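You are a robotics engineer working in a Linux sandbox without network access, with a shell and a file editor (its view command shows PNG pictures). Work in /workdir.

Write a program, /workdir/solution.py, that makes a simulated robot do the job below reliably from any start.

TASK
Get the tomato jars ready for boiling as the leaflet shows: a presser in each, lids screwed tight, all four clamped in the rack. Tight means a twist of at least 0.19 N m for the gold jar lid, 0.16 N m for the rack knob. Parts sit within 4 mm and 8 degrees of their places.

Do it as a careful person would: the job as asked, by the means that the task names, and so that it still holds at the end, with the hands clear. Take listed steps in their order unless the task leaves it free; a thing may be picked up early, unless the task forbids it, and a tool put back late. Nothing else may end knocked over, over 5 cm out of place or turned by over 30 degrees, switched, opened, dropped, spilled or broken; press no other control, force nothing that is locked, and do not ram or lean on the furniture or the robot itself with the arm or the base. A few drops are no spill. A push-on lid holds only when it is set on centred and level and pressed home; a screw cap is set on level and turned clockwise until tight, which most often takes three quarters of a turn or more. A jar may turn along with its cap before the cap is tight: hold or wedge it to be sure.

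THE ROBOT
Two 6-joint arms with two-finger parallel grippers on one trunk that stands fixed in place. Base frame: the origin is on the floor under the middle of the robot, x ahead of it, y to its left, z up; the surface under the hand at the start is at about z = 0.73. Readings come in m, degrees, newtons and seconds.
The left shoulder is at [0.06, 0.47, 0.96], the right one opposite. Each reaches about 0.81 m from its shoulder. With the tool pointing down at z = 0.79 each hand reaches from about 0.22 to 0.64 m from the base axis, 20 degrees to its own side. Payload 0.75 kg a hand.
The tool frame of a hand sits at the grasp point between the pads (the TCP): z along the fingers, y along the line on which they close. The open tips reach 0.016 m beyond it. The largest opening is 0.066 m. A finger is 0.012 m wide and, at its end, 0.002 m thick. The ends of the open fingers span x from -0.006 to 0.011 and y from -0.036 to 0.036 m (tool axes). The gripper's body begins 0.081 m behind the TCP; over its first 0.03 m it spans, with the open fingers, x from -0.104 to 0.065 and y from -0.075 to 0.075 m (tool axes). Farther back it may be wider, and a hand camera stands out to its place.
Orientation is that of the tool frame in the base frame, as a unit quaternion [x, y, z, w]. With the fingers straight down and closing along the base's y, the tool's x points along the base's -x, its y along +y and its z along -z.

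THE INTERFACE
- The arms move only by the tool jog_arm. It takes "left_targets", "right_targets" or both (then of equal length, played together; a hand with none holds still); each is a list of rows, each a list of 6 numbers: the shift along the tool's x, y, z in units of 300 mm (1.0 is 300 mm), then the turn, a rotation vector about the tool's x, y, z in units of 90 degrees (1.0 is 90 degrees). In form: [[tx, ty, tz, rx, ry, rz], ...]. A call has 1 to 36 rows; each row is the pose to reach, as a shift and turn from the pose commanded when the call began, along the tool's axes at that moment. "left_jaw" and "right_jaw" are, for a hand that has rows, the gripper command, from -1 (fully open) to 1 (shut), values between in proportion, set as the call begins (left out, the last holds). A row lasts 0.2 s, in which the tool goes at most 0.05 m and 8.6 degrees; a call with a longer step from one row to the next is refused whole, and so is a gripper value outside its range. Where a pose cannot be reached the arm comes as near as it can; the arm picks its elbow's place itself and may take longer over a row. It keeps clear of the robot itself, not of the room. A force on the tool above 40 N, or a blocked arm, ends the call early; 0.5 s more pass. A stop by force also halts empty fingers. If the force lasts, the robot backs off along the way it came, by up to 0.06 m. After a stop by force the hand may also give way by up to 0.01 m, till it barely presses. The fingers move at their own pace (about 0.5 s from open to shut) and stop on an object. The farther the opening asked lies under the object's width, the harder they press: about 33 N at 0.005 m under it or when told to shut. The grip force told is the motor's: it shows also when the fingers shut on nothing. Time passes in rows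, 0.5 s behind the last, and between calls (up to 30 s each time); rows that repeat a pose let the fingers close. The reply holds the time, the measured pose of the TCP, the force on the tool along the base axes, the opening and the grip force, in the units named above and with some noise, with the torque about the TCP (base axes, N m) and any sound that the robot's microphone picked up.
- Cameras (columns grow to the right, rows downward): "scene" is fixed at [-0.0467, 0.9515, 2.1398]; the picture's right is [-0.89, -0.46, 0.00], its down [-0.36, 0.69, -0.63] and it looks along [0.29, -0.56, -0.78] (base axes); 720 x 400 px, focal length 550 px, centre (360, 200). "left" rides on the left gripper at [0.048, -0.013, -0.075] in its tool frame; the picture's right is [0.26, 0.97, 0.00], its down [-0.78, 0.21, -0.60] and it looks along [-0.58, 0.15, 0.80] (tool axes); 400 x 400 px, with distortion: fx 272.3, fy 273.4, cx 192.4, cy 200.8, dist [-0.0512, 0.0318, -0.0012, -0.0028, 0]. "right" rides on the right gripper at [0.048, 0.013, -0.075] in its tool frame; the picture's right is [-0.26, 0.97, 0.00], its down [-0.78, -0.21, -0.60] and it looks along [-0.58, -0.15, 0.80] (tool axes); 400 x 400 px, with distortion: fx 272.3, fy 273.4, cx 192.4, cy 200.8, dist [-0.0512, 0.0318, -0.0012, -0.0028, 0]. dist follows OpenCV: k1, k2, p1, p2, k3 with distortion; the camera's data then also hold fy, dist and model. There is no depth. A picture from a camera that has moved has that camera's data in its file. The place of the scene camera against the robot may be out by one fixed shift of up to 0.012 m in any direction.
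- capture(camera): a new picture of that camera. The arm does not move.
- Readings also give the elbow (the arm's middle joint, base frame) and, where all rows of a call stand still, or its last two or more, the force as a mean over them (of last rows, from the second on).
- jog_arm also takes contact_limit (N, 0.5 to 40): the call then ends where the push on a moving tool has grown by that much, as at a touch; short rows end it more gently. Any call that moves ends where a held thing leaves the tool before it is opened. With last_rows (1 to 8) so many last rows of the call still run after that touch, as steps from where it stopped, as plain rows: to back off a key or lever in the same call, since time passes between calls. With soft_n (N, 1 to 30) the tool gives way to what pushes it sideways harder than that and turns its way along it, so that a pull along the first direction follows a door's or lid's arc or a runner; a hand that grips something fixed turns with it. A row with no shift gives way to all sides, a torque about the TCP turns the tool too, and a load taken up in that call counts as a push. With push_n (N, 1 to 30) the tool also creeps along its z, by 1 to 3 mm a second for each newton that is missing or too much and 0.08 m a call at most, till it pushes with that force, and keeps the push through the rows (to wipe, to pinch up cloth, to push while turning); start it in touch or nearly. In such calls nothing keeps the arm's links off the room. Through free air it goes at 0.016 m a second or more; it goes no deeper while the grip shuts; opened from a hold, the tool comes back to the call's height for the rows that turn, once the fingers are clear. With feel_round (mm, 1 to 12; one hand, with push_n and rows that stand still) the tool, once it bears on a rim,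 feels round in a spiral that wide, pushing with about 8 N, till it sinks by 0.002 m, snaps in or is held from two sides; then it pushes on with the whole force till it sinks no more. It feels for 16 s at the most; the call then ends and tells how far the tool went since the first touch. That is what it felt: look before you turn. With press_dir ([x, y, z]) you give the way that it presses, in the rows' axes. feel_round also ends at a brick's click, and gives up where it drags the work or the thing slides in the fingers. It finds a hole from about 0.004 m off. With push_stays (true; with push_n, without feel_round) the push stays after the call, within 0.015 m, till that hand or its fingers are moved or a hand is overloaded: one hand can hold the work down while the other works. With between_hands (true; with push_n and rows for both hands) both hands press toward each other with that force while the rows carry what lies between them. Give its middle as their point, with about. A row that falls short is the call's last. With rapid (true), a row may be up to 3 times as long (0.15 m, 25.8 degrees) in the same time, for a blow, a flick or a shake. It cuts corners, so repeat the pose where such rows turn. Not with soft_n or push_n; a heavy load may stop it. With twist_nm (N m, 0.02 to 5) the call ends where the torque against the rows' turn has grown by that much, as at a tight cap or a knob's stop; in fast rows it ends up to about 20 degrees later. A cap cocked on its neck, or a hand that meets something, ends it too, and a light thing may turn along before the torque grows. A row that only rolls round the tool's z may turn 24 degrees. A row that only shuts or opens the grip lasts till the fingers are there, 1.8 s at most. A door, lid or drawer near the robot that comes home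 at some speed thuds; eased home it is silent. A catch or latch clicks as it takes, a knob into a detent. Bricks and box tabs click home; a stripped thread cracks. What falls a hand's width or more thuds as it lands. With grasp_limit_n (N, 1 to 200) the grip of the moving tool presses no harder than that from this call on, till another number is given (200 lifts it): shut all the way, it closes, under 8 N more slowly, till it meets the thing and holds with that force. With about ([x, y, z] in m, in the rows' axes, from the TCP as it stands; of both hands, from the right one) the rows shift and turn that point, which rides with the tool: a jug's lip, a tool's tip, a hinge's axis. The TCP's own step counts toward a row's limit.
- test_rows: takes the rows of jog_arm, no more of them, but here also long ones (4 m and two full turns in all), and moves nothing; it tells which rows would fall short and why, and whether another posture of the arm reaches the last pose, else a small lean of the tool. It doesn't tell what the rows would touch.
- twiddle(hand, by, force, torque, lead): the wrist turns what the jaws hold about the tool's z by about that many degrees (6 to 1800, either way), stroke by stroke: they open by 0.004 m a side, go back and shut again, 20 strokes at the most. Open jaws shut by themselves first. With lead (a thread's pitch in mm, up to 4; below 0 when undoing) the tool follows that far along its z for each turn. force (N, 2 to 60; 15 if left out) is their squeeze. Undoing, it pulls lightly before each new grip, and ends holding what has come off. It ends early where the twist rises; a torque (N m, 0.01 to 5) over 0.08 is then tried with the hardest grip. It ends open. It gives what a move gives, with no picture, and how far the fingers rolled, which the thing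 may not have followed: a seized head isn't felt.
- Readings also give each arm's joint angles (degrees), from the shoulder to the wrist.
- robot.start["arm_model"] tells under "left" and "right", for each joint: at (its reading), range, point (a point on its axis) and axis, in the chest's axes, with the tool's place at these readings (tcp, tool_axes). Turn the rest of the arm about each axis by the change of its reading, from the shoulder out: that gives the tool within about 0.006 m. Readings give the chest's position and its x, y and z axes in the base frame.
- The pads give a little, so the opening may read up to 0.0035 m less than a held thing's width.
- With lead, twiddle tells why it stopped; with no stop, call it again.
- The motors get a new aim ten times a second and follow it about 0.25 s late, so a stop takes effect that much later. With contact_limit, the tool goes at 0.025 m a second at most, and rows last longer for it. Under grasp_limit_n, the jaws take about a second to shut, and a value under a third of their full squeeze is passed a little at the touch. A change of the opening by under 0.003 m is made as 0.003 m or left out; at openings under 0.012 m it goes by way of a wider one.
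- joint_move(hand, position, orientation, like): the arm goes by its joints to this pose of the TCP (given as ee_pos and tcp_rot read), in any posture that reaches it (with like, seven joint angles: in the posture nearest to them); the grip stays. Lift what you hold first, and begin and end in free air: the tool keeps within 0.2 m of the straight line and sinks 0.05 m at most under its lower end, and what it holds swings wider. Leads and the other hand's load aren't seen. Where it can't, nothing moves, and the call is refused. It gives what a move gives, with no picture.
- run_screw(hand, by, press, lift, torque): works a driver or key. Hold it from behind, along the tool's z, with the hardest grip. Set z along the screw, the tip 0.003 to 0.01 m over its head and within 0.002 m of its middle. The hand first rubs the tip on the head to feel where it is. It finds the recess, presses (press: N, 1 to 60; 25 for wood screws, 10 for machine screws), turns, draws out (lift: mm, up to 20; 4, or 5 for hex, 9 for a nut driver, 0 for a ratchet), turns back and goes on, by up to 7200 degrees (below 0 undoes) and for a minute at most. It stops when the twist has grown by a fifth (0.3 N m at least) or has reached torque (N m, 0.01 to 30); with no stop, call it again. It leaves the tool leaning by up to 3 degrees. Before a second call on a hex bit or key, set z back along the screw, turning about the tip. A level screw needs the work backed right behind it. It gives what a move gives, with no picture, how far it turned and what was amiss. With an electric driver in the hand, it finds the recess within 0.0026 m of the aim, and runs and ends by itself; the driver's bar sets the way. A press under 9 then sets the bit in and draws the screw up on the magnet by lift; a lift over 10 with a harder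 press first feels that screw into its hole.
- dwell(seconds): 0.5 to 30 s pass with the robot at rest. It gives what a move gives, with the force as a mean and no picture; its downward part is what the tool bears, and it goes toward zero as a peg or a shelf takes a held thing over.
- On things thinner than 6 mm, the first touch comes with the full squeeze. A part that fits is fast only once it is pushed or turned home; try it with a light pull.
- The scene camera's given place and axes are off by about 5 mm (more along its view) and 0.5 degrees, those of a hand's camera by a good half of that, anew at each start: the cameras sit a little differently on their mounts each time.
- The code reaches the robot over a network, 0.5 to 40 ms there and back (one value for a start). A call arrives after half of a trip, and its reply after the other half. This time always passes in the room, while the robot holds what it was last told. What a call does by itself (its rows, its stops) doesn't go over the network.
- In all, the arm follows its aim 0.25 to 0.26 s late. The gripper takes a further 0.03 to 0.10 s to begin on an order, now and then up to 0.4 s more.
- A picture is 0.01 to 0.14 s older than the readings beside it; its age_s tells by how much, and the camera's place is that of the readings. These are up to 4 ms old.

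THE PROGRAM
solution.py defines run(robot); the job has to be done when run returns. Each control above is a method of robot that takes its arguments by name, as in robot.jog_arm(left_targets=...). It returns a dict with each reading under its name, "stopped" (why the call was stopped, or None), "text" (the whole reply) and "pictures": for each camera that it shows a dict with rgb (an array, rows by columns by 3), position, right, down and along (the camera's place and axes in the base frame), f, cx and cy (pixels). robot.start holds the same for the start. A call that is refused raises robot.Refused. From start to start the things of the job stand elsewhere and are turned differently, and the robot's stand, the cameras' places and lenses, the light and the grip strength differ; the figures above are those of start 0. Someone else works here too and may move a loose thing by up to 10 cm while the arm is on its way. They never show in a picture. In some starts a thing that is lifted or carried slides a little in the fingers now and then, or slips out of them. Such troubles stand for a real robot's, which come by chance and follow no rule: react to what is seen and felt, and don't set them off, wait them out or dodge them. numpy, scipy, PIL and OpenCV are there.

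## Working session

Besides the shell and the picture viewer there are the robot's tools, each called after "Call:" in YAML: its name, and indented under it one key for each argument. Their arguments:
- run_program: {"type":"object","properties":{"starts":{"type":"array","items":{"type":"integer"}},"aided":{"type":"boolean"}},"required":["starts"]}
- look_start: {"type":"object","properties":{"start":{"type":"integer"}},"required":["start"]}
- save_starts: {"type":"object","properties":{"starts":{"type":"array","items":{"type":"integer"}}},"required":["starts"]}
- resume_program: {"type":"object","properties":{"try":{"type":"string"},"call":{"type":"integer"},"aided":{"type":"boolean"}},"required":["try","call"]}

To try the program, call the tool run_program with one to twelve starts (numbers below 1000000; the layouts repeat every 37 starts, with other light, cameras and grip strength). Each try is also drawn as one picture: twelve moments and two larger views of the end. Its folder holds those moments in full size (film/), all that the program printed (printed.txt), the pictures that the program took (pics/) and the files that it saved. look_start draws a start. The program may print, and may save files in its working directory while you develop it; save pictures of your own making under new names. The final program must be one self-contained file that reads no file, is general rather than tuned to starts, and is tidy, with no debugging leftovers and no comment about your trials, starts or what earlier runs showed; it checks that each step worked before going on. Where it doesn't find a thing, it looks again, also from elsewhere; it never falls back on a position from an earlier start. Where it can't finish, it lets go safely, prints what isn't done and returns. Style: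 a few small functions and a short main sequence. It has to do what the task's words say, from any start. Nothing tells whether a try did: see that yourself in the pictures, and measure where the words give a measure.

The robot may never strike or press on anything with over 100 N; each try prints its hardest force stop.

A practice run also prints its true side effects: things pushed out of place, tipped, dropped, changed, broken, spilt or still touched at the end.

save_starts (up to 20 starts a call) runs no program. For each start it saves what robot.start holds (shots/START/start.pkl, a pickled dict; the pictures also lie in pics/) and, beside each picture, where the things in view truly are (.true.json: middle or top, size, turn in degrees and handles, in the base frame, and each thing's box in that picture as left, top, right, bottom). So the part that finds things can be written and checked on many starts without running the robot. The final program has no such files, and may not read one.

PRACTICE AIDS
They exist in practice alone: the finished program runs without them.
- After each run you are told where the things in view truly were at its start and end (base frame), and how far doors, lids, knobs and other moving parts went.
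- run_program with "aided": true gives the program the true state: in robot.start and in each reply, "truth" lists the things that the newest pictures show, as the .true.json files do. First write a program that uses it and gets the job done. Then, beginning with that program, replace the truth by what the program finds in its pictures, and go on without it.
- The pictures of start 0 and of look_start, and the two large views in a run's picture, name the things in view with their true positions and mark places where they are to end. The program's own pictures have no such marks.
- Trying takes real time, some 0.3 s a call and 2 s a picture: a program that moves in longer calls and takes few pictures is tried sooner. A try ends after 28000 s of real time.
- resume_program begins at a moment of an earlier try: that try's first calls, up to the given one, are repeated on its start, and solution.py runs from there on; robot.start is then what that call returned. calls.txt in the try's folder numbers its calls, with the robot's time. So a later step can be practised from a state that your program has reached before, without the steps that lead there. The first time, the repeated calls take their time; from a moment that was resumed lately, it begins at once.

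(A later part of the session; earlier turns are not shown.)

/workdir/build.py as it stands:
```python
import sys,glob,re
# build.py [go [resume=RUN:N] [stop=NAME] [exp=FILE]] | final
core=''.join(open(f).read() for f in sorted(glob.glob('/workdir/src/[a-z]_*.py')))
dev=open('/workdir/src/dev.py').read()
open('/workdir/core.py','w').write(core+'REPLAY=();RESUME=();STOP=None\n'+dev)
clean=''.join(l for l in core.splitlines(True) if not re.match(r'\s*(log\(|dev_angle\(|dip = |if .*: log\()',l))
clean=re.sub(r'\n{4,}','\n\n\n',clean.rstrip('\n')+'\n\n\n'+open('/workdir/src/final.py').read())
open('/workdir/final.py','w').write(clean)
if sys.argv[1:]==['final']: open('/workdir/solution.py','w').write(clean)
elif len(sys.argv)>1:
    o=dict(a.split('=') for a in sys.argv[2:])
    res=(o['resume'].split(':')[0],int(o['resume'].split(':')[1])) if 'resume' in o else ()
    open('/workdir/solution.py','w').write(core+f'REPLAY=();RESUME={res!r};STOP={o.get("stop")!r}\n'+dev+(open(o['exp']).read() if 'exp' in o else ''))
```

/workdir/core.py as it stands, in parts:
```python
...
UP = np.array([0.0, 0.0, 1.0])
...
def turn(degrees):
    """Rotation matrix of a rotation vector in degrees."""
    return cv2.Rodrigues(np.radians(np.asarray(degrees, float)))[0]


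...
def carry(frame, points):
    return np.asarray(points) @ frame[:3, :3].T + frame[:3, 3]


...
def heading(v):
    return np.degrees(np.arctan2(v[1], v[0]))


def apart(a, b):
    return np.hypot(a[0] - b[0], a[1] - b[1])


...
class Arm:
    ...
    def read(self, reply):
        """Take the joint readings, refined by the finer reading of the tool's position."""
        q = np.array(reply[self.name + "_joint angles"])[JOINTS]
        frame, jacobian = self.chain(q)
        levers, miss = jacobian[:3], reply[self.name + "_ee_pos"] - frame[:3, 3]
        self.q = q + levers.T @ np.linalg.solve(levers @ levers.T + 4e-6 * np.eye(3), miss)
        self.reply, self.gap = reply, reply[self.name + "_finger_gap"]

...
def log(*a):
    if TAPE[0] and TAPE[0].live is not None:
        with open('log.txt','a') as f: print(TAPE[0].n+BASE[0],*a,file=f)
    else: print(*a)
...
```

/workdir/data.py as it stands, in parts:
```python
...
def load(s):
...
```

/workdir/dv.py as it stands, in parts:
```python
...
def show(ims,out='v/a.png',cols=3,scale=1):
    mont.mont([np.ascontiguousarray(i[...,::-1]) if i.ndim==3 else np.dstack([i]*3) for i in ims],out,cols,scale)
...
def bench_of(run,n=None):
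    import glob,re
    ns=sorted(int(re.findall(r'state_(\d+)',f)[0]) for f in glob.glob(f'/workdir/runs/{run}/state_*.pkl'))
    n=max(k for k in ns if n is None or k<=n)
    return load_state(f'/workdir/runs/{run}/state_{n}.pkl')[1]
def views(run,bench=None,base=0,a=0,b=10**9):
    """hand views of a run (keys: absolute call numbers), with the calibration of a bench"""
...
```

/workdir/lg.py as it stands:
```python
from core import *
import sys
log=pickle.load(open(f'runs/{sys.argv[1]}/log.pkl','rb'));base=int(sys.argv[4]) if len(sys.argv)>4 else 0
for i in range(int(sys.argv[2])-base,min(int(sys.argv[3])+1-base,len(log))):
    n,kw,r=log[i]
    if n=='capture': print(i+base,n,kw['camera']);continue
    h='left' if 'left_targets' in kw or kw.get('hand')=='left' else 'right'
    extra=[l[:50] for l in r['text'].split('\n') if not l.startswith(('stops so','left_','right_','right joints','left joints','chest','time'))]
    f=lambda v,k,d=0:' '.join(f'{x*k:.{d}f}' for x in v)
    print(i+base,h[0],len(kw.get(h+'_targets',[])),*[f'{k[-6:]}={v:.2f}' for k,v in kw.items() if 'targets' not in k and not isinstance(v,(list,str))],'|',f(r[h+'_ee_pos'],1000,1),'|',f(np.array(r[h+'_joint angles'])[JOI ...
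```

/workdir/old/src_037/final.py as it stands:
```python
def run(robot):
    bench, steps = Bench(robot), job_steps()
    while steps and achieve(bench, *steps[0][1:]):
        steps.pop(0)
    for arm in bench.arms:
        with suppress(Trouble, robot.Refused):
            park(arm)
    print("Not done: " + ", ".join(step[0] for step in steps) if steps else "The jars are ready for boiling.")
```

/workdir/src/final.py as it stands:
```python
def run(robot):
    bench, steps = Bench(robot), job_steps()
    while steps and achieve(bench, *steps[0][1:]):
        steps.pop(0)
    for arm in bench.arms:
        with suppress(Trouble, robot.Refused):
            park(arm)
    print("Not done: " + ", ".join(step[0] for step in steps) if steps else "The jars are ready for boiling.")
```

```bash
cd /workdir && python lg.py 049_start74 444 461 | cut -c1-120; cat > t82.py <<'E'
from dv import *
run='049_start74';b=bench_of(run,436);V=views(run,b,0,436,570);print(list(V))
for n in(450,451,459,461,506,550,566):
    if n in V: print(n,[(t['name'][:9],np.round(np.array(t['centre'])*1000,1).tolist()) for t in V[n].truth if apart(t['centre'],(.345,.055))<.07 and t['name']!='boiling rack'])
print([t for t in V[461].truth if t['name']=='gold jar lid'][0])
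show([V[n].rgb for n in(450,451,459,461,506,550) if n in V],cols=3)
E
python t82.py
```

```text
444 r 5 ht_jaw=-1.00 | 490.9 -313.8 772.1 | 18 31 107 7 27 -11 | 66.0 | -2 1 4 | -0.05
445 r 5 | 492.7 -314.8 757.6 | 18 33 107 7 24 -11 | 66.0 | -2 -0 4 | 0.13
446 r 3 ht_jaw=1.00 | 494.3 -315.9 757.7 | 18 33 107 7 24 -11 | 55.4 | 3 0 3 | 0.11
447 r 11 | 492.9 -315.2 859.6 | 18 20 105 6 39 -9 | 55.4 | -2 1 -6 | -0.07
448 r 32 | 346.5 47.8 862.3 | 60 44 62 5 59 -8 | 55.4 | -8 -14 1 | -0.1
449 r 3 | 346.9 51.0 853.4 | 60 45 62 5 58 -8 | 55.4 | -9 -13 -0 | 0.03
450 capture right
451 capture left
452 r 6 | 345.9 50.1 846.1 | 60 45 63 6 56 -8 | 55.4 | 6 13 -2 | -0.11
453 r 4 | 345.8 47.5 843.8 | 60 45 64 6 56 -8 | 55.4 | 2 4 -3 | 0.01
454 r 9 | 347.8 47.7 835.7 | 59 46 64 6 55 -8 | 55.4 | -4 -5 8 | -0.07
455 r 3 ht_jaw=-0.91 | 347.1 46.4 830.0 | 59 46 64 6 55 -8 | 63.3 | 1 3 4 | -0.09
456 r 7 | 343.9 43.6 880.7 | 59 42 61 6 63 -8 | 63.3 | -1 0 -6 | 0.03
457 r 5 | 346.7 47.8 893.4 | 59 42 59 6 64 -8 | 63.3 | -2 -2 -5 | -0.12
458 r 12 ht_jaw=-1.00 | 312.1 -53.2 896.2 | 55 25 87 12 60 -50 | 66.0 | 6 10 -2 | -0.11
459 capture right
460 r 20 ht_jaw=-1.00 | 281.8 -9.7 904.7 | 61 38 63 8 84 30 | 66.0 | -8 -15 -2 | 0.12
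461 capture right
[436, 438, 440, 443, 450, 451, 459, 461, 466, 468, 470, 472, 474, 476, 478, 480, 483, 485, 487, 489, 491, 493, 495, 497, 500, 502, 504, 506, 510, 512, 514, 516, 518, 520, 522, 524, 527, 529, 531, 533, 535, 537, 539, 541, 544, 546, 548, 550, 553, 560, 561, 566]
450 [('small tom', [344.0, 53.0, 778.0]), ('jar press', [345.0, 52.0, 807.0]), ('gold jar ', [343.0, 55.0, 838.0])]
451 [('small tom', [344.0, 53.0, 778.0]), ('jar press', [345.0, 52.0, 807.0]), ('gold jar ', [343.0, 55.0, 838.0])]
459 [('small tom', [344.0, 54.0, 778.0]), ('jar press', [346.0, 53.0, 807.0]), ('gold jar ', [385.0, 109.0, 744.0])]
461 [('small tom', [344.0, 54.0, 778.0]), ('jar press', [346.0, 53.0, 807.0]), ('gold jar ', [385.0, 109.0, 744.0])]
506 [('small tom', [344.0, 54.0, 778.0]), ('jar press', [346.0, 53.0, 807.0]), ('gold jar ', [385.0, 109.0, 744.0])]
550 [('small tom', [344.0, 54.0, 778.0]), ('jar press', [346.0, 53.0, 807.0]), ('gold jar ', [385.0, 109.0, 744.0])]
566 [('small tom', [345.0, 55.0, 778.0]), ('jar press', [344.0, 55.0, 808.0]), ('gold jar ', [346.0, 53.0, 825.0])]
{'name': 'gold jar lid', 'centre': [0.258, -0.044, 0.819], 'size': [0.056, 0.056, 0.012], 'yaw': 80.0, 'tilt': 0, 'foot_top_z': [0.812, 0.825]}
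```

View /workdir/v/a.png

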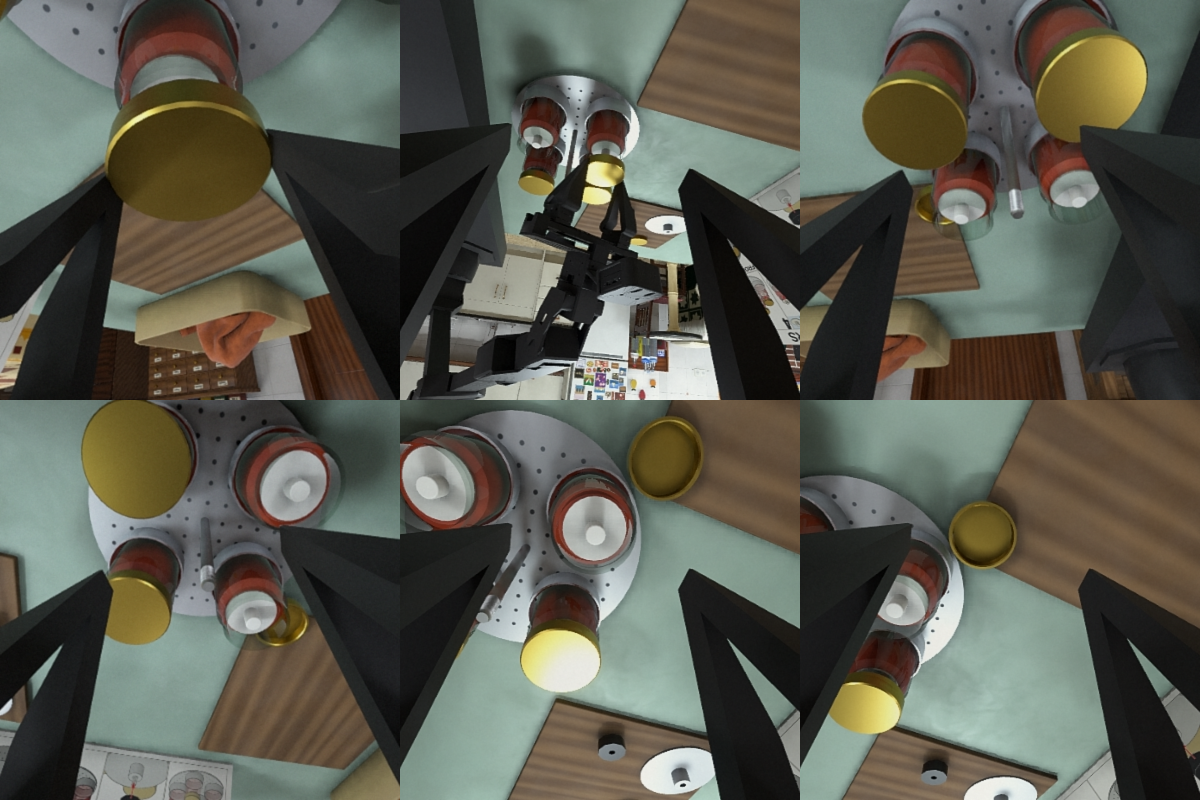

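```bash
cd /workdir && cat > e18.py <<'E'

def run(robot):
    old=pickle.load(open('/workdir/runs/049_start74/log.pkl','rb'))
    def tell(tag):
        r=robot.capture(camera='right');r2=robot.capture(camera='left')
        print(tag,[(t['name'][:9],np.round(np.array(t['centre'])*1000,1).tolist(),t.get('tilt')) for t in r2['truth'] if apart(t['centre'],(.345,.055))<.075 and t['name'][:4] in('gold','smal')])
    tell('before')
    r=robot.jog_arm(**old[455][1]);tell(('open',r['right_ee_pos']))
    r=robot.jog_arm(**old[456][1]);tell(('rise',r['right_ee_pos']))
    print(np.array(old[456][1]['right_targets'])*[300,300,300,90,90,90])
    r=robot.jog_arm(**old[457][1]);tell(('rise2',r['right_ee_pos']))
    r=robot.jog_arm(**old[458][1]);tell(('away',r['right_ee_pos']))
E
python build.py go exp=e18.py; sed -n 452,458p runs/049_start74/calls.txt | cut -c1-100
```

```text
452 917.4 s jog_arm
453 918.7 s jog_arm
454 921.0 s jog_arm
455 922.4 s jog_arm
456 924.3 s jog_arm
457 925.9 s jog_arm
458 928.8 s jog_arm
```

Call:
resume_program:
  try: "049_start74"
  call: 454
  aided: true

```text
start 74: the program ran to its end; ended at 929 s after 14 calls; force stops 0; side effects: none; picture: runs/050_start74/film.png
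truly, at the start (base frame, m): boiling rack middle [0.456, -0.041, 0.794], turned -93.0 degrees; small tomato jar middle [0.481, 0.145, 0.779], turned -45.0 degrees; jar presser middle [0.402, 0.113, 0.746], turned -90.0 degrees; small tomato jar middle [0.591, 0.274, 0.779], turned 78.0 degrees; jar presser middle [0.309, 0.285, 0.738], turned 3.0 degrees; small tomato jar middle [0.634, 0.146, 0.779], turned 171.0 degrees; jar presser middle [0.386, 0.323, 0.746], turned -43.0 degrees; small tomato jar middle [0.488, 0.314, 0.779], turned -77.0 degrees; jar presser middle [0.275, 0.18, 0.738], turned -7.0 degrees; clamp plate middle [0.595, -0.251, 0.748], turned -92.0 degrees; gold jar lid middle [0.403, -0.304, 0.744], turned 41.0 degrees; gold jar lid middle [0.252, -0.263, 0.736], turned 178.0 degrees; gold jar lid middle [0.56, -0.376, 0.744], turned 90.0 degrees; gold jar lid middle [0.489, -0.306, 0.744], turned -92.0 degrees; rack knob middle [0.468, -0.21, 0.748], turned -93.0 degrees; jar lid board middle [0.513, -0.302, 0.734], turned -92.0 degrees
truly, at the end (base frame, m): boiling rack middle [0.302, 0.005, 0.794], turned -85.0 degrees; small tomato jar middle [0.258, -0.044, 0.778], turned -93.0 degrees; jar presser middle [0.252, 0.047, 0.807], turned -107.0 degrees; small tomato jar middle [0.344, 0.054, 0.778], turned 22.0 degrees; jar presser middle [0.352, -0.035, 0.807], turned 16.0 degrees; small tomato jar middle [0.252, 0.046, 0.778], turned 108.0 degrees; jar presser middle [0.257, -0.044, 0.807], turned -91.0 degrees; small tomato jar middle [0.352, -0.036, 0.778], turned 96.0 degrees; jar presser middle [0.346, 0.053, 0.807], turned -7.0 degrees; clamp plate middle [0.595, -0.251, 0.748], turned -92.0 degrees; gold jar lid middle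 [0.258, -0.044, 0.819], turned 80.0 degrees; gold jar lid middle [0.352, -0.036, 0.819], turned 98.0 degrees; gold jar lid middle [0.56, -0.376, 0.744], turned 90.0 degrees; gold jar lid middle [0.344, 0.108, 0.752], turned -77.0 degrees; rack knob middle [0.468, -0.21, 0.748], turned -93.0 degrees; tomato jar board middle [0.515, 0.215, 0.734], turned -90.0 degrees
before [('small tom', [344.0, 54.0, 778.0], 0), ('gold jar ', [344.0, 52.0, 821.0], 7)]
('open', [0.3472, 0.0463, 0.8301]) [('small tom', [344.0, 54.0, 778.0], 0), ('gold jar ', [344.0, 108.0, 752.0], 140)]
('rise', [0.3439, 0.0436, 0.8805]) [('small tom', [344.0, 54.0, 778.0], 0), ('gold jar ', [344.0, 108.0, 752.0], 140)]
[[ -8.72  -1.07 -15.23   0.05  -1.5   -0.04]
 [-11.55  -0.25 -26.26  -0.01  -1.51  -0.13]
 [-15.21   0.82 -40.6   -0.09  -1.52  -0.26]
 [-18.86   1.88 -54.93  -0.16  -1.53  -0.4 ]
 [-21.66   2.69 -65.96  -0.22  -1.53  -0.51]
 [-22.77   3.02 -70.36  -0.24  -1.53  -0.55]
 [-22.77   3.02 -70.36  -0.24  -1.53  -0.55]]
('rise2', [0.3469, 0.0471, 0.892]) [('small tom', [344.0, 54.0, 778.0], 0), ('gold jar ', [344.0, 108.0, 752.0], 140)]
('away', [0.3129, -0.053, 0.8964]) [('small tom', [344.0, 54.0, 778.0], 0), ('gold jar ', [344.0, 108.0, 752.0], 140)]
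```

```bash
cd /workdir && cat > t83.py <<'E'
from dv import *
import re,glob
from multiprocessing import Pool
F=lambda l:[float(v) for v in re.findall(r'-?\d+\.\d*(?:e[-+]\d+)?',l)]
NAME={'lid':'gold jar lid','presser':'jar presser'}
def one(run):
    L=[l for l in open(f'runs/{run}/log.txt') if l.split()[0].isdigit()];log=pickle.load(open(f'runs/{run}/log.pkl','rb'));b=bench_of(run);out=[];kind=None
    for i,l in enumerate(L):
        n=int(l.split()[0])
        if '==' in l: m=re.search(r"pack \['(\w+)', (\d)",l);kind=m and m[1];cup=m and int(m[2])
        if ' held ' in l: nh=n;hd=F(l)
        if ' plan ' in l: lean=F(l)[-1]
        if '  over ' in l and kind in NAME:
            arm=b.arms[log[nh][1]['camera']=='right'];T=log[nh][2]['truth']
            def P(k):
                while 'left_ee_pos' not in log[k][2]: k-=1
                arm.read(log[k][2]);return arm.pose
            p0=P(nh)
            try:
                t=min((t for t in T if t['name']==NAME[kind]),key=lambda t:np.linalg.norm(t['centre']-p0[:3,3]));j=min((t for t in T if t['name']=='small tomato jar'),key=lambda t:apart(t['centre'],p0[:3,3]))
            except ValueError: continue
            if apart(j['centre'],t['centre'])>.012: continue
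            loc=carry(np.linalg.inv(p0),t['centre']);R=turn(UP*-heading(-p0[:3,0]))
            e1=R@(carry(P(n),loc)-j['centre'])*1e3;e2=R@(carry(P(n+1),loc)-j['centre'])*1e3;est=R@F(l)[:3]
            nxt=L[i+1];tilt=next((F(m)[3] for m in L[i+1:i+7] if f'fit {kind}' in m),-1)
            out.append((kind,run,n,cup,lean,*(e1-est)[:2],*e1[:2],*e2[:2],'caught' in nxt,F(nxt)[2] if 'down' in nxt else np.nan,tilt,t.get('tilt',0),hd[0]))
    return out
with Pool(2) as Pl: R=sum(Pl.map(one,[f.split('/')[1] for f in sorted(glob.glob('runs/04[4689]_*/log.pkl'))]),[])
pickle.dump(R,open('v/r83.pkl','wb'))
for k in NAME:
    A=np.array([r[3:] for r in R if r[0]==k],float);print(k,len(A))
    print(' est err',A[:,2:4].mean(0),A[:,2:4].std(0),' over',A[:,4:6].mean(0),A[:,4:6].std(0),' down',A[:,6:8].mean(0),A[:,6:8].std(0),'true tilt',np.percentile(A[:,11],[50,90,100]))
    for c in range(4): B=A[A[:,0]==c];print('  cup',c,B[:,2:8].mean(0),'lean',B[:,1].mean().round())
    print(' z',np.nanpercentile(A[:,9],[0,10,50,90,97,100]),'tilt',np.percentile(A[A[:,10]>=0,10],[50,90,97,99,100]))
    for r in R:
        if r[0]==k and(r[11] or r[13]>3 or r[12]>1.7): print('  ',r[1][2:],r[2],np.array(r[3:],float))
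E
OMP_NUM_THREADS=1 timeout 570 python t83.py | cut -c1-170 | head -60
```

```text
multiprocessing.pool.RemoteTraceback: 
"""
Traceback (most recent call last):
  File "/workdir/t83.py", line 26, in one
    out.append((kind,run,n,cup,lean,*(e1-est)[:2],*e1[:2],*e2[:2],'caught' in nxt,F(nxt)[2] if 'down' in nxt else np.nan,tilt,t.get('tilt',0),hd[0]))
                                                                                  ~~~~~~^^^
IndexError: list index out of range
"""

The above exception was the direct cause of the following exception:

Traceback (most recent call last):
  File "/workdir/t83.py", line 28, in <module>
    with Pool(2) as Pl: R=sum(Pl.map(one,[f.split('/')[1] for f in sorted(glob.glob('runs/04[4689]_*/log.pkl'))]),[])
                              ~~~~~~^^^^^^^^^^^^^^^^^^^^^^^^^^^^^^^^^^^^^^^^^^^^^^^^^^^^^^^^^^^^^^^^^^^^^^^^^^^^^
IndexError: list index out of range
```

```bash
cd /workdir && ls && wc -l src/*.py && cat src/a_base.py src/b_arm.py
```

```text
ang.py
build.py
core.py
data.py
dv.py
e10.py
e11.py
e12.py
e12a.py
e13.py
e14.py
e15.py
e16.py
e17.py
e18.py
e3.py
e9.py
ed.py
final.py
keep.sh
lg.py
mc.sh
mont.py
o1.txt
o2.txt
o3.txt
o4.txt
old
p1.py
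p2.py
p3.py
p4.py
p5.py
p6.py
p7.py
p8.py
pics
plan.py
runs
shots
solution.py
src
start0
t30.py
t31.py
t32.py
t33.py
t34.py
t35.py
t36.py
t37.py
t38.py
t39.py
t40.py
t41.py
t42.py
t43.py
t44.py
t45.py
t46.py
t47.py
t48.py
t49.py
t50.py
t51.py
t52.py
t53.py
t54.py
t55.py
t56.py
t57.py
t58.py
t59.py
t60.py
t61.py
t62.py
t63.py
t64.py
t65.py
t66.py
t67.py
t68.py
t69.py
t70.py
t71.py
t72.py
t73.py
t74.py
t75.py
t76.py
t77.py
t78.py
t79.py
t80.py
t81.py
t82.py
t83.py
tr.py
v
   85 src/a_base.py
  255 src/b_arm.py
  105 src/c_view.py
  172 src/d_rack.py
   99 src/dev.py
  204 src/e_things.py
  296 src/f_bench.py
    8 src/final.py
  210 src/g_handling.py
  324 src/h_job.py
 1758 total
"""Get four tomato jars ready for boiling, in the order of the leaflet.

Each arm first calibrates itself on the grid of holes in the rack's floor, and the hand cameras
survey the table. The rack is slid to where both wrists can turn straight over it. Jars, pressers
and lids go in, the lids are screwed tight, and the clamp plate is screwed down with the knob.
Every step is checked by sight or feel; after a trouble the table is surveyed and the step repeated.
"""
import copy
from contextlib import suppress
from dataclasses import dataclass
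from functools import cache

import cv2
import numpy as np
from scipy import ndimage
from scipy.optimize import least_squares
from scipy.spatial import cKDTree
from scipy.spatial.transform import Rotation

TABLE = 0.73
UP = np.array([0.0, 0.0, 1.0])


class Trouble(Exception):
    """A step did not work."""


class Stopped(Trouble):
    """A move ended early."""


# ---------------------------------------------------------------- geometry

def unit(v):
    return v / np.linalg.norm(v, axis=-1, keepdims=True)


def turn(degrees):
    """Rotation matrix of a rotation vector in degrees."""
    return cv2.Rodrigues(np.radians(np.asarray(degrees, float)))[0]


def turn_of(rotation):
    """Rotation vector, in degrees, of a rotation matrix."""
    return np.degrees(Rotation.from_matrix(rotation).as_rotvec())


def pose(position=(0, 0, 0), rotation=np.eye(3)):
    result = np.eye(4)
    result[:3, :3], result[:3, 3] = rotation, position
    return result


def measured_pose(position, axes):
    u, _, vt = np.linalg.svd(np.transpose(axes))
    return pose(position, u @ vt)


def carry(frame, points):
    return np.asarray(points) @ frame[:3, :3].T + frame[:3, 3]


def shifted(frame, shift):
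    return pose(frame[:3, 3] + shift, frame[:3, :3])


def difference(a, b):
    """Shift (m) and turn (degrees) that lead from pose b to pose a."""
    return np.r_[a[:3, 3] - b[:3, 3], turn_of(a[:3, :3] @ b[:3, :3].T)]


def pointing(yaw, lean=0.0, side=0.0):
    """Tool axes: fingers down, leaning toward the heading yaw and to its side."""
    return (turn([0, 0, yaw]) @ turn([0, -lean, 0]) @ turn([side, 0, 0])
            @ np.diag([-1.0, 1.0, -1.0]))


def heading(v):
    return np.degrees(np.arctan2(v[1], v[0]))


def apart(a, b):
    return np.hypot(a[0] - b[0], a[1] - b[1])


# ---------------------------------------------------------------- arms

JOINTS = [0, 1, 3, 4, 5, 6]
WRIST = pose([0, 0, -0.2])
REACH = 0.593
LEAST_BEND = 18
FULL_GAP = 0.066
STICTION = np.array([0.25, 0.68, 0.35, 0.02, 0.08, 0.25])
SLACK = np.array([0.03, 0.08, 0.15, 0.12, 0.08, 0.25])
SAG = np.array([0, 2.1, 2.1, 0, 0, 0])
STIFFNESS = np.array([1, 4.8, 4.8, 1.4, 1, 0.43])
OUT_OF_REACH = "out of reach"


class Arm:
    """One arm. Poses are true poses: the readings corrected by self.errors."""

    def __init__(self, robot, name):
        self.robot, self.name = robot, name
        model, chest = robot.start["arm_model"][name], robot.start["chest position"]
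        self.zero = np.array(model["at"])[JOINTS]
        self.limits = np.array(model["range"])[JOINTS]
        self.pivots = np.array(model["point"])[JOINTS] + chest
        self.axes = unit(np.array(model["axis"])[JOINTS])
        self.mirror = np.sign(self.axes[0, 2])
        self.tool = measured_pose(np.add(model["tcp"], chest), model["tool_axes"])
        self.given_mount = np.linalg.inv(self.tool) @ camera_pose(robot.start["pictures"][name])
        self.errors, self.frame = np.zeros(15), np.eye(4)
        self.side, self.table_tone = np.zeros(6), np.zeros(3)
        self.load, self.held, self.missed = None, None, []
        self.running_torque, self.caution = np.inf, 0
        self.read(robot.start)
        self.relax()

    def chain(self, q):
        """Read pose of the tool and its Jacobian (m and degrees per degree)."""
        frame, axes, pivots = np.eye(4), [], []
        for axis, pivot, angle in zip(self.axes, self.pivots, q - self.zero):
            axes.append(frame[:3, :3] @ axis)
            pivots.append(carry(frame, pivot))
            rotation = turn(axis * angle)
            frame = frame @ pose(pivot - rotation @ pivot, rotation)
        frame = frame @ self.tool
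        levers = np.radians(np.cross(axes, frame[:3, 3] - pivots))
        return frame, np.c_[levers, axes].T

    def solve(self, goal, q):
        """Joint readings at which the read pose is goal."""
        weights = np.array([300.0] * 3 + [1.0] * 3)
        for _ in range(50):
            frame, jacobian = self.chain(q)
            miss = difference(goal, frame) * weights
            if np.abs(miss).max() < 2e-3:
                return q
            step = np.linalg.lstsq(jacobian * weights[:, None], miss, rcond=1e-4)[0]
            q = q + step * min(1, 15 / np.abs(step).max())
        raise Trouble(f"a pose is out of the {self.name} arm's reach")

    def stand(self, errors):
        middle = np.array([0.3, 0, TABLE])
        tilt = turn([errors[13], errors[14], 0])
        return self.frame @ pose(middle - tilt @ middle + UP * errors[12] / 1000, tilt)

    def mount(self, errors):
        return pose(self.given_mount[:3, 3] + errors[6:9] / 1000,
                    turn(errors[9:12]) @ self.given_mount[:3, :3])

    def pose_at(self, q, errors):
        return self.stand(errors) @ self.chain(q + errors[:6])[0]

    @property
    def pose(self):
        return self.pose_at(self.q, self.errors)

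    @property
    def shoulder(self):
        return carry(self.stand(self.errors), self.pivots[1])

    def joints_for(self, goal, q):
        offsets = self.errors[:6]
        return self.solve(np.linalg.inv(self.stand(self.errors)) @ goal, q + offsets) - offsets

    def stretch(self, goal):
        return np.linalg.norm((goal @ WRIST)[:3, 3] - self.shoulder)

    def bearing(self, goal):
        return heading((goal @ WRIST)[:3, 3] - self.shoulder)

    def roll(self, goal):
        """About how far the hand is turned from facing away from the shoulder."""
        return (self.bearing(goal) - heading(-goal[:3, 0]) + 180) % 360 - 180

    def posture(self, goal):
        guess = [self.mirror * self.bearing(goal), 10, 90, 0, 70, self.mirror * self.roll(goal)]
        return self.joints_for(goal, np.array(guess))

    def reaches(self, goal):
        if not 0.22 < self.stretch(goal) < REACH or abs(self.bearing(goal)) > 90:
            return False
        try:
            q = self.posture(goal)
        except Trouble:
            return False
        low, high = self.limits.T
        return q[4] > LEAST_BEND and abs(q[3]) < 90 and np.all((q > low + 4) & (q < high - 4))

    def strain(self, goal):
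        """How awkward a pose is: stretched, rolled, tipped sideways, or like one that the arm has missed."""
        alike = [np.abs(difference(goal, each) / np.repeat([0.05, 25], 3)).max() < 1 for each in self.missed]
        return (150 * max(self.stretch(goal) - 0.55, 0) + abs(self.roll(goal)) / 60
                + 20 * goal[2, 1] ** 2 + 10 * sum(alike))

    def rolled(self, goal, angle):
        """The goal, turned about the fingers so that the last joint stands at that clockwise angle."""
        return self.pose_at(np.r_[self.posture(goal)[:5], self.mirror * angle], self.errors)

    def sag(self, q):
        frame, jacobian = self.chain(q)
        wrist_rise = jacobian[2] + np.radians(np.cross(jacobian[3:].T, -0.2 * frame[:3, 2]))[:, 2]
        return SAG * np.degrees(wrist_rise)

    def read(self, reply):
        """Take the joint readings, refined by the finer reading of the tool's position."""
        q = np.array(reply[self.name + "_joint angles"])[JOINTS]
        frame, jacobian = self.chain(q)
        levers, miss = jacobian[:3], reply[self.name + "_ee_pos"] - frame[:3, 3]
        self.q = q + levers.T @ np.linalg.solve(levers @ levers.T + 4e-6 * np.eye(3), miss)
        self.reply, self.gap = reply, reply[self.name + "_finger_gap"]

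    def jog(self, rows, gap=None, **options):
        options[self.name + "_targets"] = np.asarray(rows, float).tolist()
        if gap is not None:
            options[self.name + "_jaw"] = float(np.clip(1 - 2 * gap / FULL_GAP, -1, 1))
        self.read(self.robot.jog_arm(**options))
        return self.reply["stopped"]

    def send(self, commands, **options):
        """Play joint commands as rows; tell why the arm stopped, if it did."""
        for first in range(0, len(commands), 36):
            origin, lead = np.linalg.inv(self.chain(self.command)[0]), self.command - self.q
            steps = [origin @ self.chain(c)[0] for c in commands[first:first + 36]]
            self.command = commands[first:first + 36][-1]
            stopped = self.jog([np.r_[s[:3, 3] / 0.3, turn_of(s[:3, :3]) / 90] for s in steps], **options)
            if stopped:
                self.command = self.q
                return stopped
            if OUT_OF_REACH in self.reply["text"]:
                self.command = self.q + lead
                return OUT_OF_REACH
        return None

    def way(self, q, goal):
        """Joint readings from q to goal. The wrist goes straight and the hand swings about the
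        vertical, unless the wrist would have to straighten for that."""
        start, joints = self.pose_at(q, self.errors), [q]
        swing = UP * (self.bearing(goal) - self.roll(goal) - self.bearing(start) + self.roll(start))
        tilt = turn_of(turn(-swing) @ goal[:3, :3] @ start[:3, :3].T)
        first, last = (start @ WRIST)[:3, 3], (goal @ WRIST)[:3, 3]
        for share in np.linspace(0, 1, 25)[1:]:
            wrist = pose(first + share * (last - first), turn(share * swing) @ turn(share * tilt) @ start[:3, :3])
            joints.append(self.joints_for(wrist @ np.linalg.inv(WRIST), joints[-1]))
            if joints[-1][4] < LEAST_BEND / 2:
                log("  by joints")
                return np.linspace(q, self.posture(goal), 25)
        dip = min(start[2, 3], goal[2, 3]) - min(self.pose_at(j, self.errors)[2, 3] for j in joints)
        if dip > 0.01: log("  dip", round(dip * 1000), round(min(start[2, 3], goal[2, 3]) * 1000))
        return np.array(joints)

    def path(self, goal, speed):
        """The way to goal as rows of at most that many metres, eased at both ends."""
        joints = self.way(self.q, goal)
        poses = [self.chain(q)[0] for q in joints]
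        steps = np.array([difference(a, b) for a, b in zip(poses, poses[1:])]).reshape(-1, 2, 3)
        rows = np.max(np.linalg.norm(steps, axis=2) / [speed, 6]) * len(steps)
        share = np.linspace(0, 1, int(1.5 * rows) + 3)
        eased = share ** 2 * (3 - 2 * share) * len(steps)
        return np.transpose([np.interp(eased, np.arange(len(joints)), column) for column in joints.T])

    def follow(self, joints, **options):
        """Go along joint readings, leading each joint by its friction and its sag."""
        moving = np.ptp(joints, axis=0) > SLACK
        side, commands = self.side, []
        for last, q in zip(joints, joints[1:]):
            side = np.where(moving & (np.abs(q - last) > 0.005), np.sign(q - last), side)
            commands.append(q + self.sag(q) + side * STICTION * np.where(moving, 1, 0.4))
        easing = np.linspace(self.command, commands[0], int(np.abs(commands[0] - self.command).max() / 1.5) + 2)
        stopped = self.send([*easing[1:-1], *commands, commands[-1]], **options)
        self.side = side
        if not stopped:
            self.command = self.command + (self.q - joints[-1]) * moving
        return stopped

    def glide(self, goal, speed=0.03, **options):
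        return self.follow(self.path(goal, speed), **options)

    def nudge(self, shift):
        """A small level shift by the waist and the wrist alone, which stick the least."""
        levers = self.chain(self.q)[1][:2] * [1, 0, 0, 0.5, 1, 0]
        change = np.linalg.lstsq(levers, shift[:2], rcond=None)[0] * [1, 0, 0, 0.5, 1, 0]
        return self.follow(np.linspace(self.q, self.q + change, 4))

    def move(self, goal, within=0.003, **options):
        """Glide to goal and trim until the tool is within about that level distance of it."""
        stopped = self.glide(goal, **options)
        for enough in within + 0.002 * np.linspace(0, 1, 11) ** 2:
            if stopped == OUT_OF_REACH:
                break
            if stopped:
                raise Stopped(f"the {self.name} arm was stopped: {stopped}")
            miss = difference(goal, self.pose)
            level, slack = np.hypot(*miss[:2]), max(enough, 0.0025)
            if level > 1.5 * slack or abs(miss[2]) > slack or np.linalg.norm(miss[3:]) > 500 * slack:
                stopped = self.glide(goal, speed=0.004 + level / 2)
            elif level > enough:
                stopped = self.nudge(0.8 * miss[:3])
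            else:
                return
        if stopped or np.linalg.norm(difference(goal, self.pose)[:3]) > within + 0.004:
            self.missed.append(goal)
            raise Trouble(f"the {self.name} arm does not get where it should")

    def rise(self, height):
        self.move(shifted(self.pose, UP * max(height - self.pose[2, 3], 0.002)), within=0.01, speed=0.02)

    def bear(self, force):
        """Push what the fingers touch by that much more force (base axes)."""
        command = self.command + np.degrees(self.chain(self.q)[1][:3]).T @ force / STIFFNESS
        if self.send([*np.linspace(self.command, command, 4)[1:], *[command] * 4]):
            raise Stopped(f"the {self.name} arm pressed too hard")

    def press(self, force):
        """Press down until what the fingers touch bears that force."""
        for _ in range(3):
            miss = force - self.reply[self.name + "_ft_force"][2]
            if miss > 1.2:
                self.bear(-miss * UP)

    def twist(self, angle):
        """Roll the hand clockwise and tell the torque that it then bears."""
        angles = np.linspace(0, angle, int(np.ceil(abs(angle) / 8)) + 1)[1:]
        if self.send(self.command + np.outer(angles, [0, 0, 0, 0, 0, self.mirror])):
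            raise Stopped(f"the {self.name} arm was stopped while it turned")
        return self.reply[self.name + "_torque"][2]

    def relax(self):
        self.command = self.q + self.sag(self.q)

    def grip(self, gap, rows=3, **options):
        self.jog(np.zeros((rows, 6)), gap, **options)
        return self.gap

    def look(self):
        return View(self, self.robot.capture(camera=self.name)["pictures"][self.name])
```

```bash
cd /workdir && cat src/g_handling.py
```

```text
# ---------------------------------------------------------------- picking and putting

MARGINS, MARGIN_MERITS = (0.002, 0.004, 0.008, 0.012), np.array([5, 5, 3, 2])
OVER_ALL = TABLE + RACK.height + 0.018
PAD_MIDDLE = 0.003


def opening(kind, play=0.014):
    return min(kind.width + play, FULL_GAP)


def widened(heights):
    return [cv2.dilate(heights, disc(margin)) for margin in MARGINS]


def sinking(heights, tool, points):
    """How deep the points of a hand at that pose are in the map."""
    points = carry(tool, points)
    return np.max(heights[cells(points)] - points[:, 2])


def hold(kind, lean):
    """Pose of a gripped thing in the tool's axes."""
    axes = pointing(0, lean)
    return np.linalg.inv(pose(UP * kind.grip_height - axes @ [PAD_MIDDLE, 0, kind.grip_depth], axes))


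def best_turn(arm, maps, place, held, gap):
    """Of the tool poses that have the held thing at place, the roomiest and easiest, and its merit."""
    options = []
    for yaw in range(0, 360, 8):
        tool = place @ pose(rotation=turn(UP * yaw)) @ np.linalg.inv(held)
        high = shifted(tool, UP * max(OVER_ALL - place[2, 3], 0.03))
        if arm.stretch(high) < REACH and abs(arm.roll(tool)) < 160:
            depths = np.array([sinking(each, tool, hand_points(gap)) for each in maps])
            if depths[0] < 0.004:
                options.append((MARGIN_MERITS @ (depths < 0.001) - arm.strain(tool), tool, high))
    for merit, tool, high in sorted(options, key=lambda each: -each[0]):
        if arm.reaches(tool) and arm.reaches(high):
            return merit, tool
    return -np.inf, None


def maps_around(bench, thing, point):
    """Maps of what the hand must avoid at that point: all but the thing and the stack it goes on."""
    stack = [each for each in (bench.rack, *bench.packed.values()) if apart(each.foot, point) < 0.012]
    return widened(bench.heights([thing, *stack]))


def plan_grasp(bench, arm, thing, target, leans):
    """Tool pose for a grip that suits both the thing's pose and the target pose, or None."""
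    here, there = (maps_around(bench, thing, place[:3, 3]) for place in (thing.place, target))
    kind, best = thing.kind, (-np.inf, None)
    for lean in leans:
        merit, tool = best_turn(arm, here, thing.place, hold(kind, lean), opening(kind))
        if tool is not None:
            merit += best_turn(arm, there, target, hold(kind, lean), opening(kind, 0.007))[0] - abs(lean) / 8
        if merit > best[0]:
            best = merit, tool
    log("  plan", np.array([best[0], 0 if best[1] is None else np.degrees(np.arccos(min(1, -best[1][:3, 2] @ thing.place[:3, 2])))]))
    return best[1]


def travel(bench, arm, goal, **options):
    """Go to goal, no higher than needed to pass over everything."""
    points = hand_points(FULL_GAP if arm.load is None else opening(arm.load.kind))
    if arm.load:
        points = np.r_[points, carry(arm.held, body_points(arm.load.kind)[::3])]
    heights = cv2.dilate(bench.heights([arm.load]), disc(0.014))
    high = [shifted(end, UP * (max(arm.pose[2, 3], goal[2, 3]) - end[2, 3])) for end in (arm.pose, goal)]
    poses = [arm.pose_at(q, arm.errors) for q in arm.way(arm.joints_for(high[0], arm.q), high[1])]
    level = high[0][2, 3] + max(sinking(heights, each, points) for each in poses) + 0.012
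    if arm.pose[2, 3] < level - 0.002:
        arm.rise(level)
    if goal[2, 3] < level:
        arm.move(shifted(goal, UP * (level - goal[2, 3])), within=0.004, speed=0.02)
    arm.move(goal, speed=0.02, **options)


def pick(bench, arm, thing, tool):
    """Close in on the thing with a last look, and grip it."""
    kind, held = thing.kind, np.linalg.inv(tool) @ thing.place
    clear = (UP if thing.fallen else thing.place[:3, 2]) * (kind.height - kind.grip_height + 0.02)
    travel(bench, arm, shifted(tool, clear), within=0.001)
    view = arm.look()
    if not (measure_rack(bench, [view]) if kind is RACK else refit(thing, [view], UNMOVED)):
        raise Trouble(f"a {kind.name} is no longer where it was")
    tool = shifted(tool, carry(thing.place, UP * kind.grip_height) - carry(tool @ held, UP * kind.grip_height))
    arm.move(shifted(tool, clear * 0.7), within=0.0008, speed=0.005, gap=opening(kind))
    arm.move(tool, within=0.001, speed=0.008)
    if not -0.004 < arm.grip(0) - kind.width < 0.002:
        raise Trouble(f"the grip on a {kind.name} failed")
    gripped = np.linalg.inv(arm.pose) @ thing.place
    arm.load, arm.held = thing, pose(gripped[:3, 3] * [1, 0, 1], gripped[:3, :3])
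    log("  gripped", round(arm.gap * 1000, 1), carry(arm.held, UP * kind.grip_height) * 1000)


def check_hold(arm):
    """See how the load sits in the fingers now."""
    kind, view = arm.load.kind, arm.look()
    if abs(arm.gap - kind.width) > 0.004:
        raise Trouble(f"a {kind.name} slipped out of the fingers")
    place, support = fit(kind, [view], view.tool @ arm.held, (3, 0.4, 3, 1, 5), view.tool[:3, :3], starts=24)
    held = np.linalg.inv(view.tool) @ place
    log("  held", difference(held, arm.held) * [1000, 1000, 1000, 1, 1, 1], round(support, 2))
    if support > 0.5:
        arm.held = held


def hover(bench, arm, target, height):
    """Bring the load's foot that high over the target, upright. Returns the tool's pose for the target."""
    maps, gap = maps_around(bench, arm.load, target), opening(arm.load.kind, 0.007)
    for look in range(3):
        _, tool = best_turn(arm, maps, pose(target), arm.held, gap)
        if tool is None:
            raise Trouble(f"the {arm.name} arm cannot put a {arm.load.kind.name} there")
        if look == 0:
            travel(bench, arm, shifted(tool, UP * height), within=0.002)
        check_hold(arm)
        load = arm.pose @ arm.held
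        righting = turn(np.degrees(np.cross(load[:3, 2], UP)))
        tool = pose(target, righting @ load[:3, :3]) @ np.linalg.inv(arm.held)
        if Thing(arm.load.kind, load).tilt < 3:
            break
        arm.move(shifted(tool, UP * height), within=0.002, speed=0.01)
    return tool


def lower(arm, height, overshoot):
    """Lower the load straight down until its foot is at that height; tell how far it stays above."""
    foot = (arm.pose @ arm.held)[2, 3]
    arm.glide(shifted(arm.pose, UP * (height - overshoot - foot)), speed=0.003)
    return (arm.pose @ arm.held)[2, 3] - height


def release(arm):
    thing, arm.load = arm.load, None
    arm.grip(opening(thing.kind, 0.007))
    arm.rise(max(SAFE_HEIGHT, arm.pose[2, 3] + 0.04))
    return thing


def room_in(heights):
    """Map of how far it is to anything but bare table."""
    return cv2.distanceTransform(np.uint8(heights < TABLE + 0.001), cv2.DIST_L2, cv2.DIST_MASK_PRECISE) * CELL


def free_spot(bench, thing, near, margin, without=(), ahead=0):
    """The place on the bare table nearest to near, and at least that far ahead, with that margin round the thing."""
    room = room_in(bench.heights([thing, *bench.packed.values(), *without]))
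    roomy = (room > thing.kind.radius + margin) & (MAP[..., 0] > ahead)
    if not roomy.any():
        raise Trouble("there is no room on the table")
    return np.r_[MAP[roomy][np.linalg.norm(MAP[roomy] - near[:2], axis=1).argmin()], TABLE]


def side_spot(bench, arm, thing):
    return free_spot(bench, thing, WORK_SPOT - [0, 0.27 * arm.mirror, 0], 0.035)


def set_down(bench, arm, spot):
    arm.move(shifted(hover(bench, arm, spot, 0.015), UP * 0.008), within=0.002, speed=0.005)
    lower(arm, spot[2], 0.003)
    release(arm).place = pose(spot)


def lay_down(bench, arm, target):
    _, tool = best_turn(arm, maps_around(bench, arm.load, target[:3, 3]), target, arm.held, opening(JAR, 0.007))
    if tool is None:
        raise Trouble("a fallen jar cannot be turned round")
    travel(bench, arm, shifted(tool, UP * 0.01))
    arm.glide(shifted(tool, UP * -0.002), speed=0.003)
    release(arm).place = target


def set_aside(bench, arm, thing, for_other=False):
    """Stand a thing on the bare table, where this arm or the other has it easy. A fallen jar
    that no grip can stand up is laid down another way round instead."""
    near, far = side_spot(bench, arm, thing), free_spot(bench, thing, FAR_SPOT, 0.035)
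    for spot in [far] if for_other else [near, far]:
        tool = plan_grasp(bench, arm, thing, pose(spot), range(-52, 61, 4))
        if tool is not None:
            pick(bench, arm, thing, tool)
            return set_down(bench, arm, spot)
    for spot, swing in ((far, 0), (far, 35), (far, -35), (near, -90), (near, 90)) if thing.fallen else ():
        target = lying(spot, heading(arm.shoulder - spot) + swing)
        tool = plan_grasp(bench, arm, thing, target, np.r_[-130:-49:10, 50:131:10])
        if tool is not None:
            pick(bench, arm, thing, tool)
            return lay_down(bench, arm, target)
    raise Trouble(f"a {thing.kind.name} cannot be gripped where it is")


def insert(arm, seat):
    """Let the load into its seat, feeling for the way in if it catches on the edge."""
    kind = arm.load.kind
    entry = TABLE + kind.entry
    if lower(arm, entry - 0.006, 0.003) > 0.0035:
        log("  caught", (arm.pose @ arm.held)[:3, 3] * 1000)
        arm.jog(np.zeros((10, 6)), push_n=8, feel_round=4, press_dir=(-arm.pose[2, :3]).tolist())
        arm.relax()
        check_hold(arm)
        load = Thing(kind, arm.pose @ arm.held)
        if load.foot[2] > entry - 0.0025 or load.tilt > 7:
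            raise Trouble(f"a {kind.name} does not go into its seat")
    if kind.entry - kind.seat > 0.01 and lower(arm, seat[2], 0.003) > 0.005:
        raise Trouble(f"a {kind.name} does not go all the way down")
    log("  down", ((arm.pose @ arm.held)[:3, 3] - seat) * 1000, arm.reply[arm.name + "_ft_force"])
```

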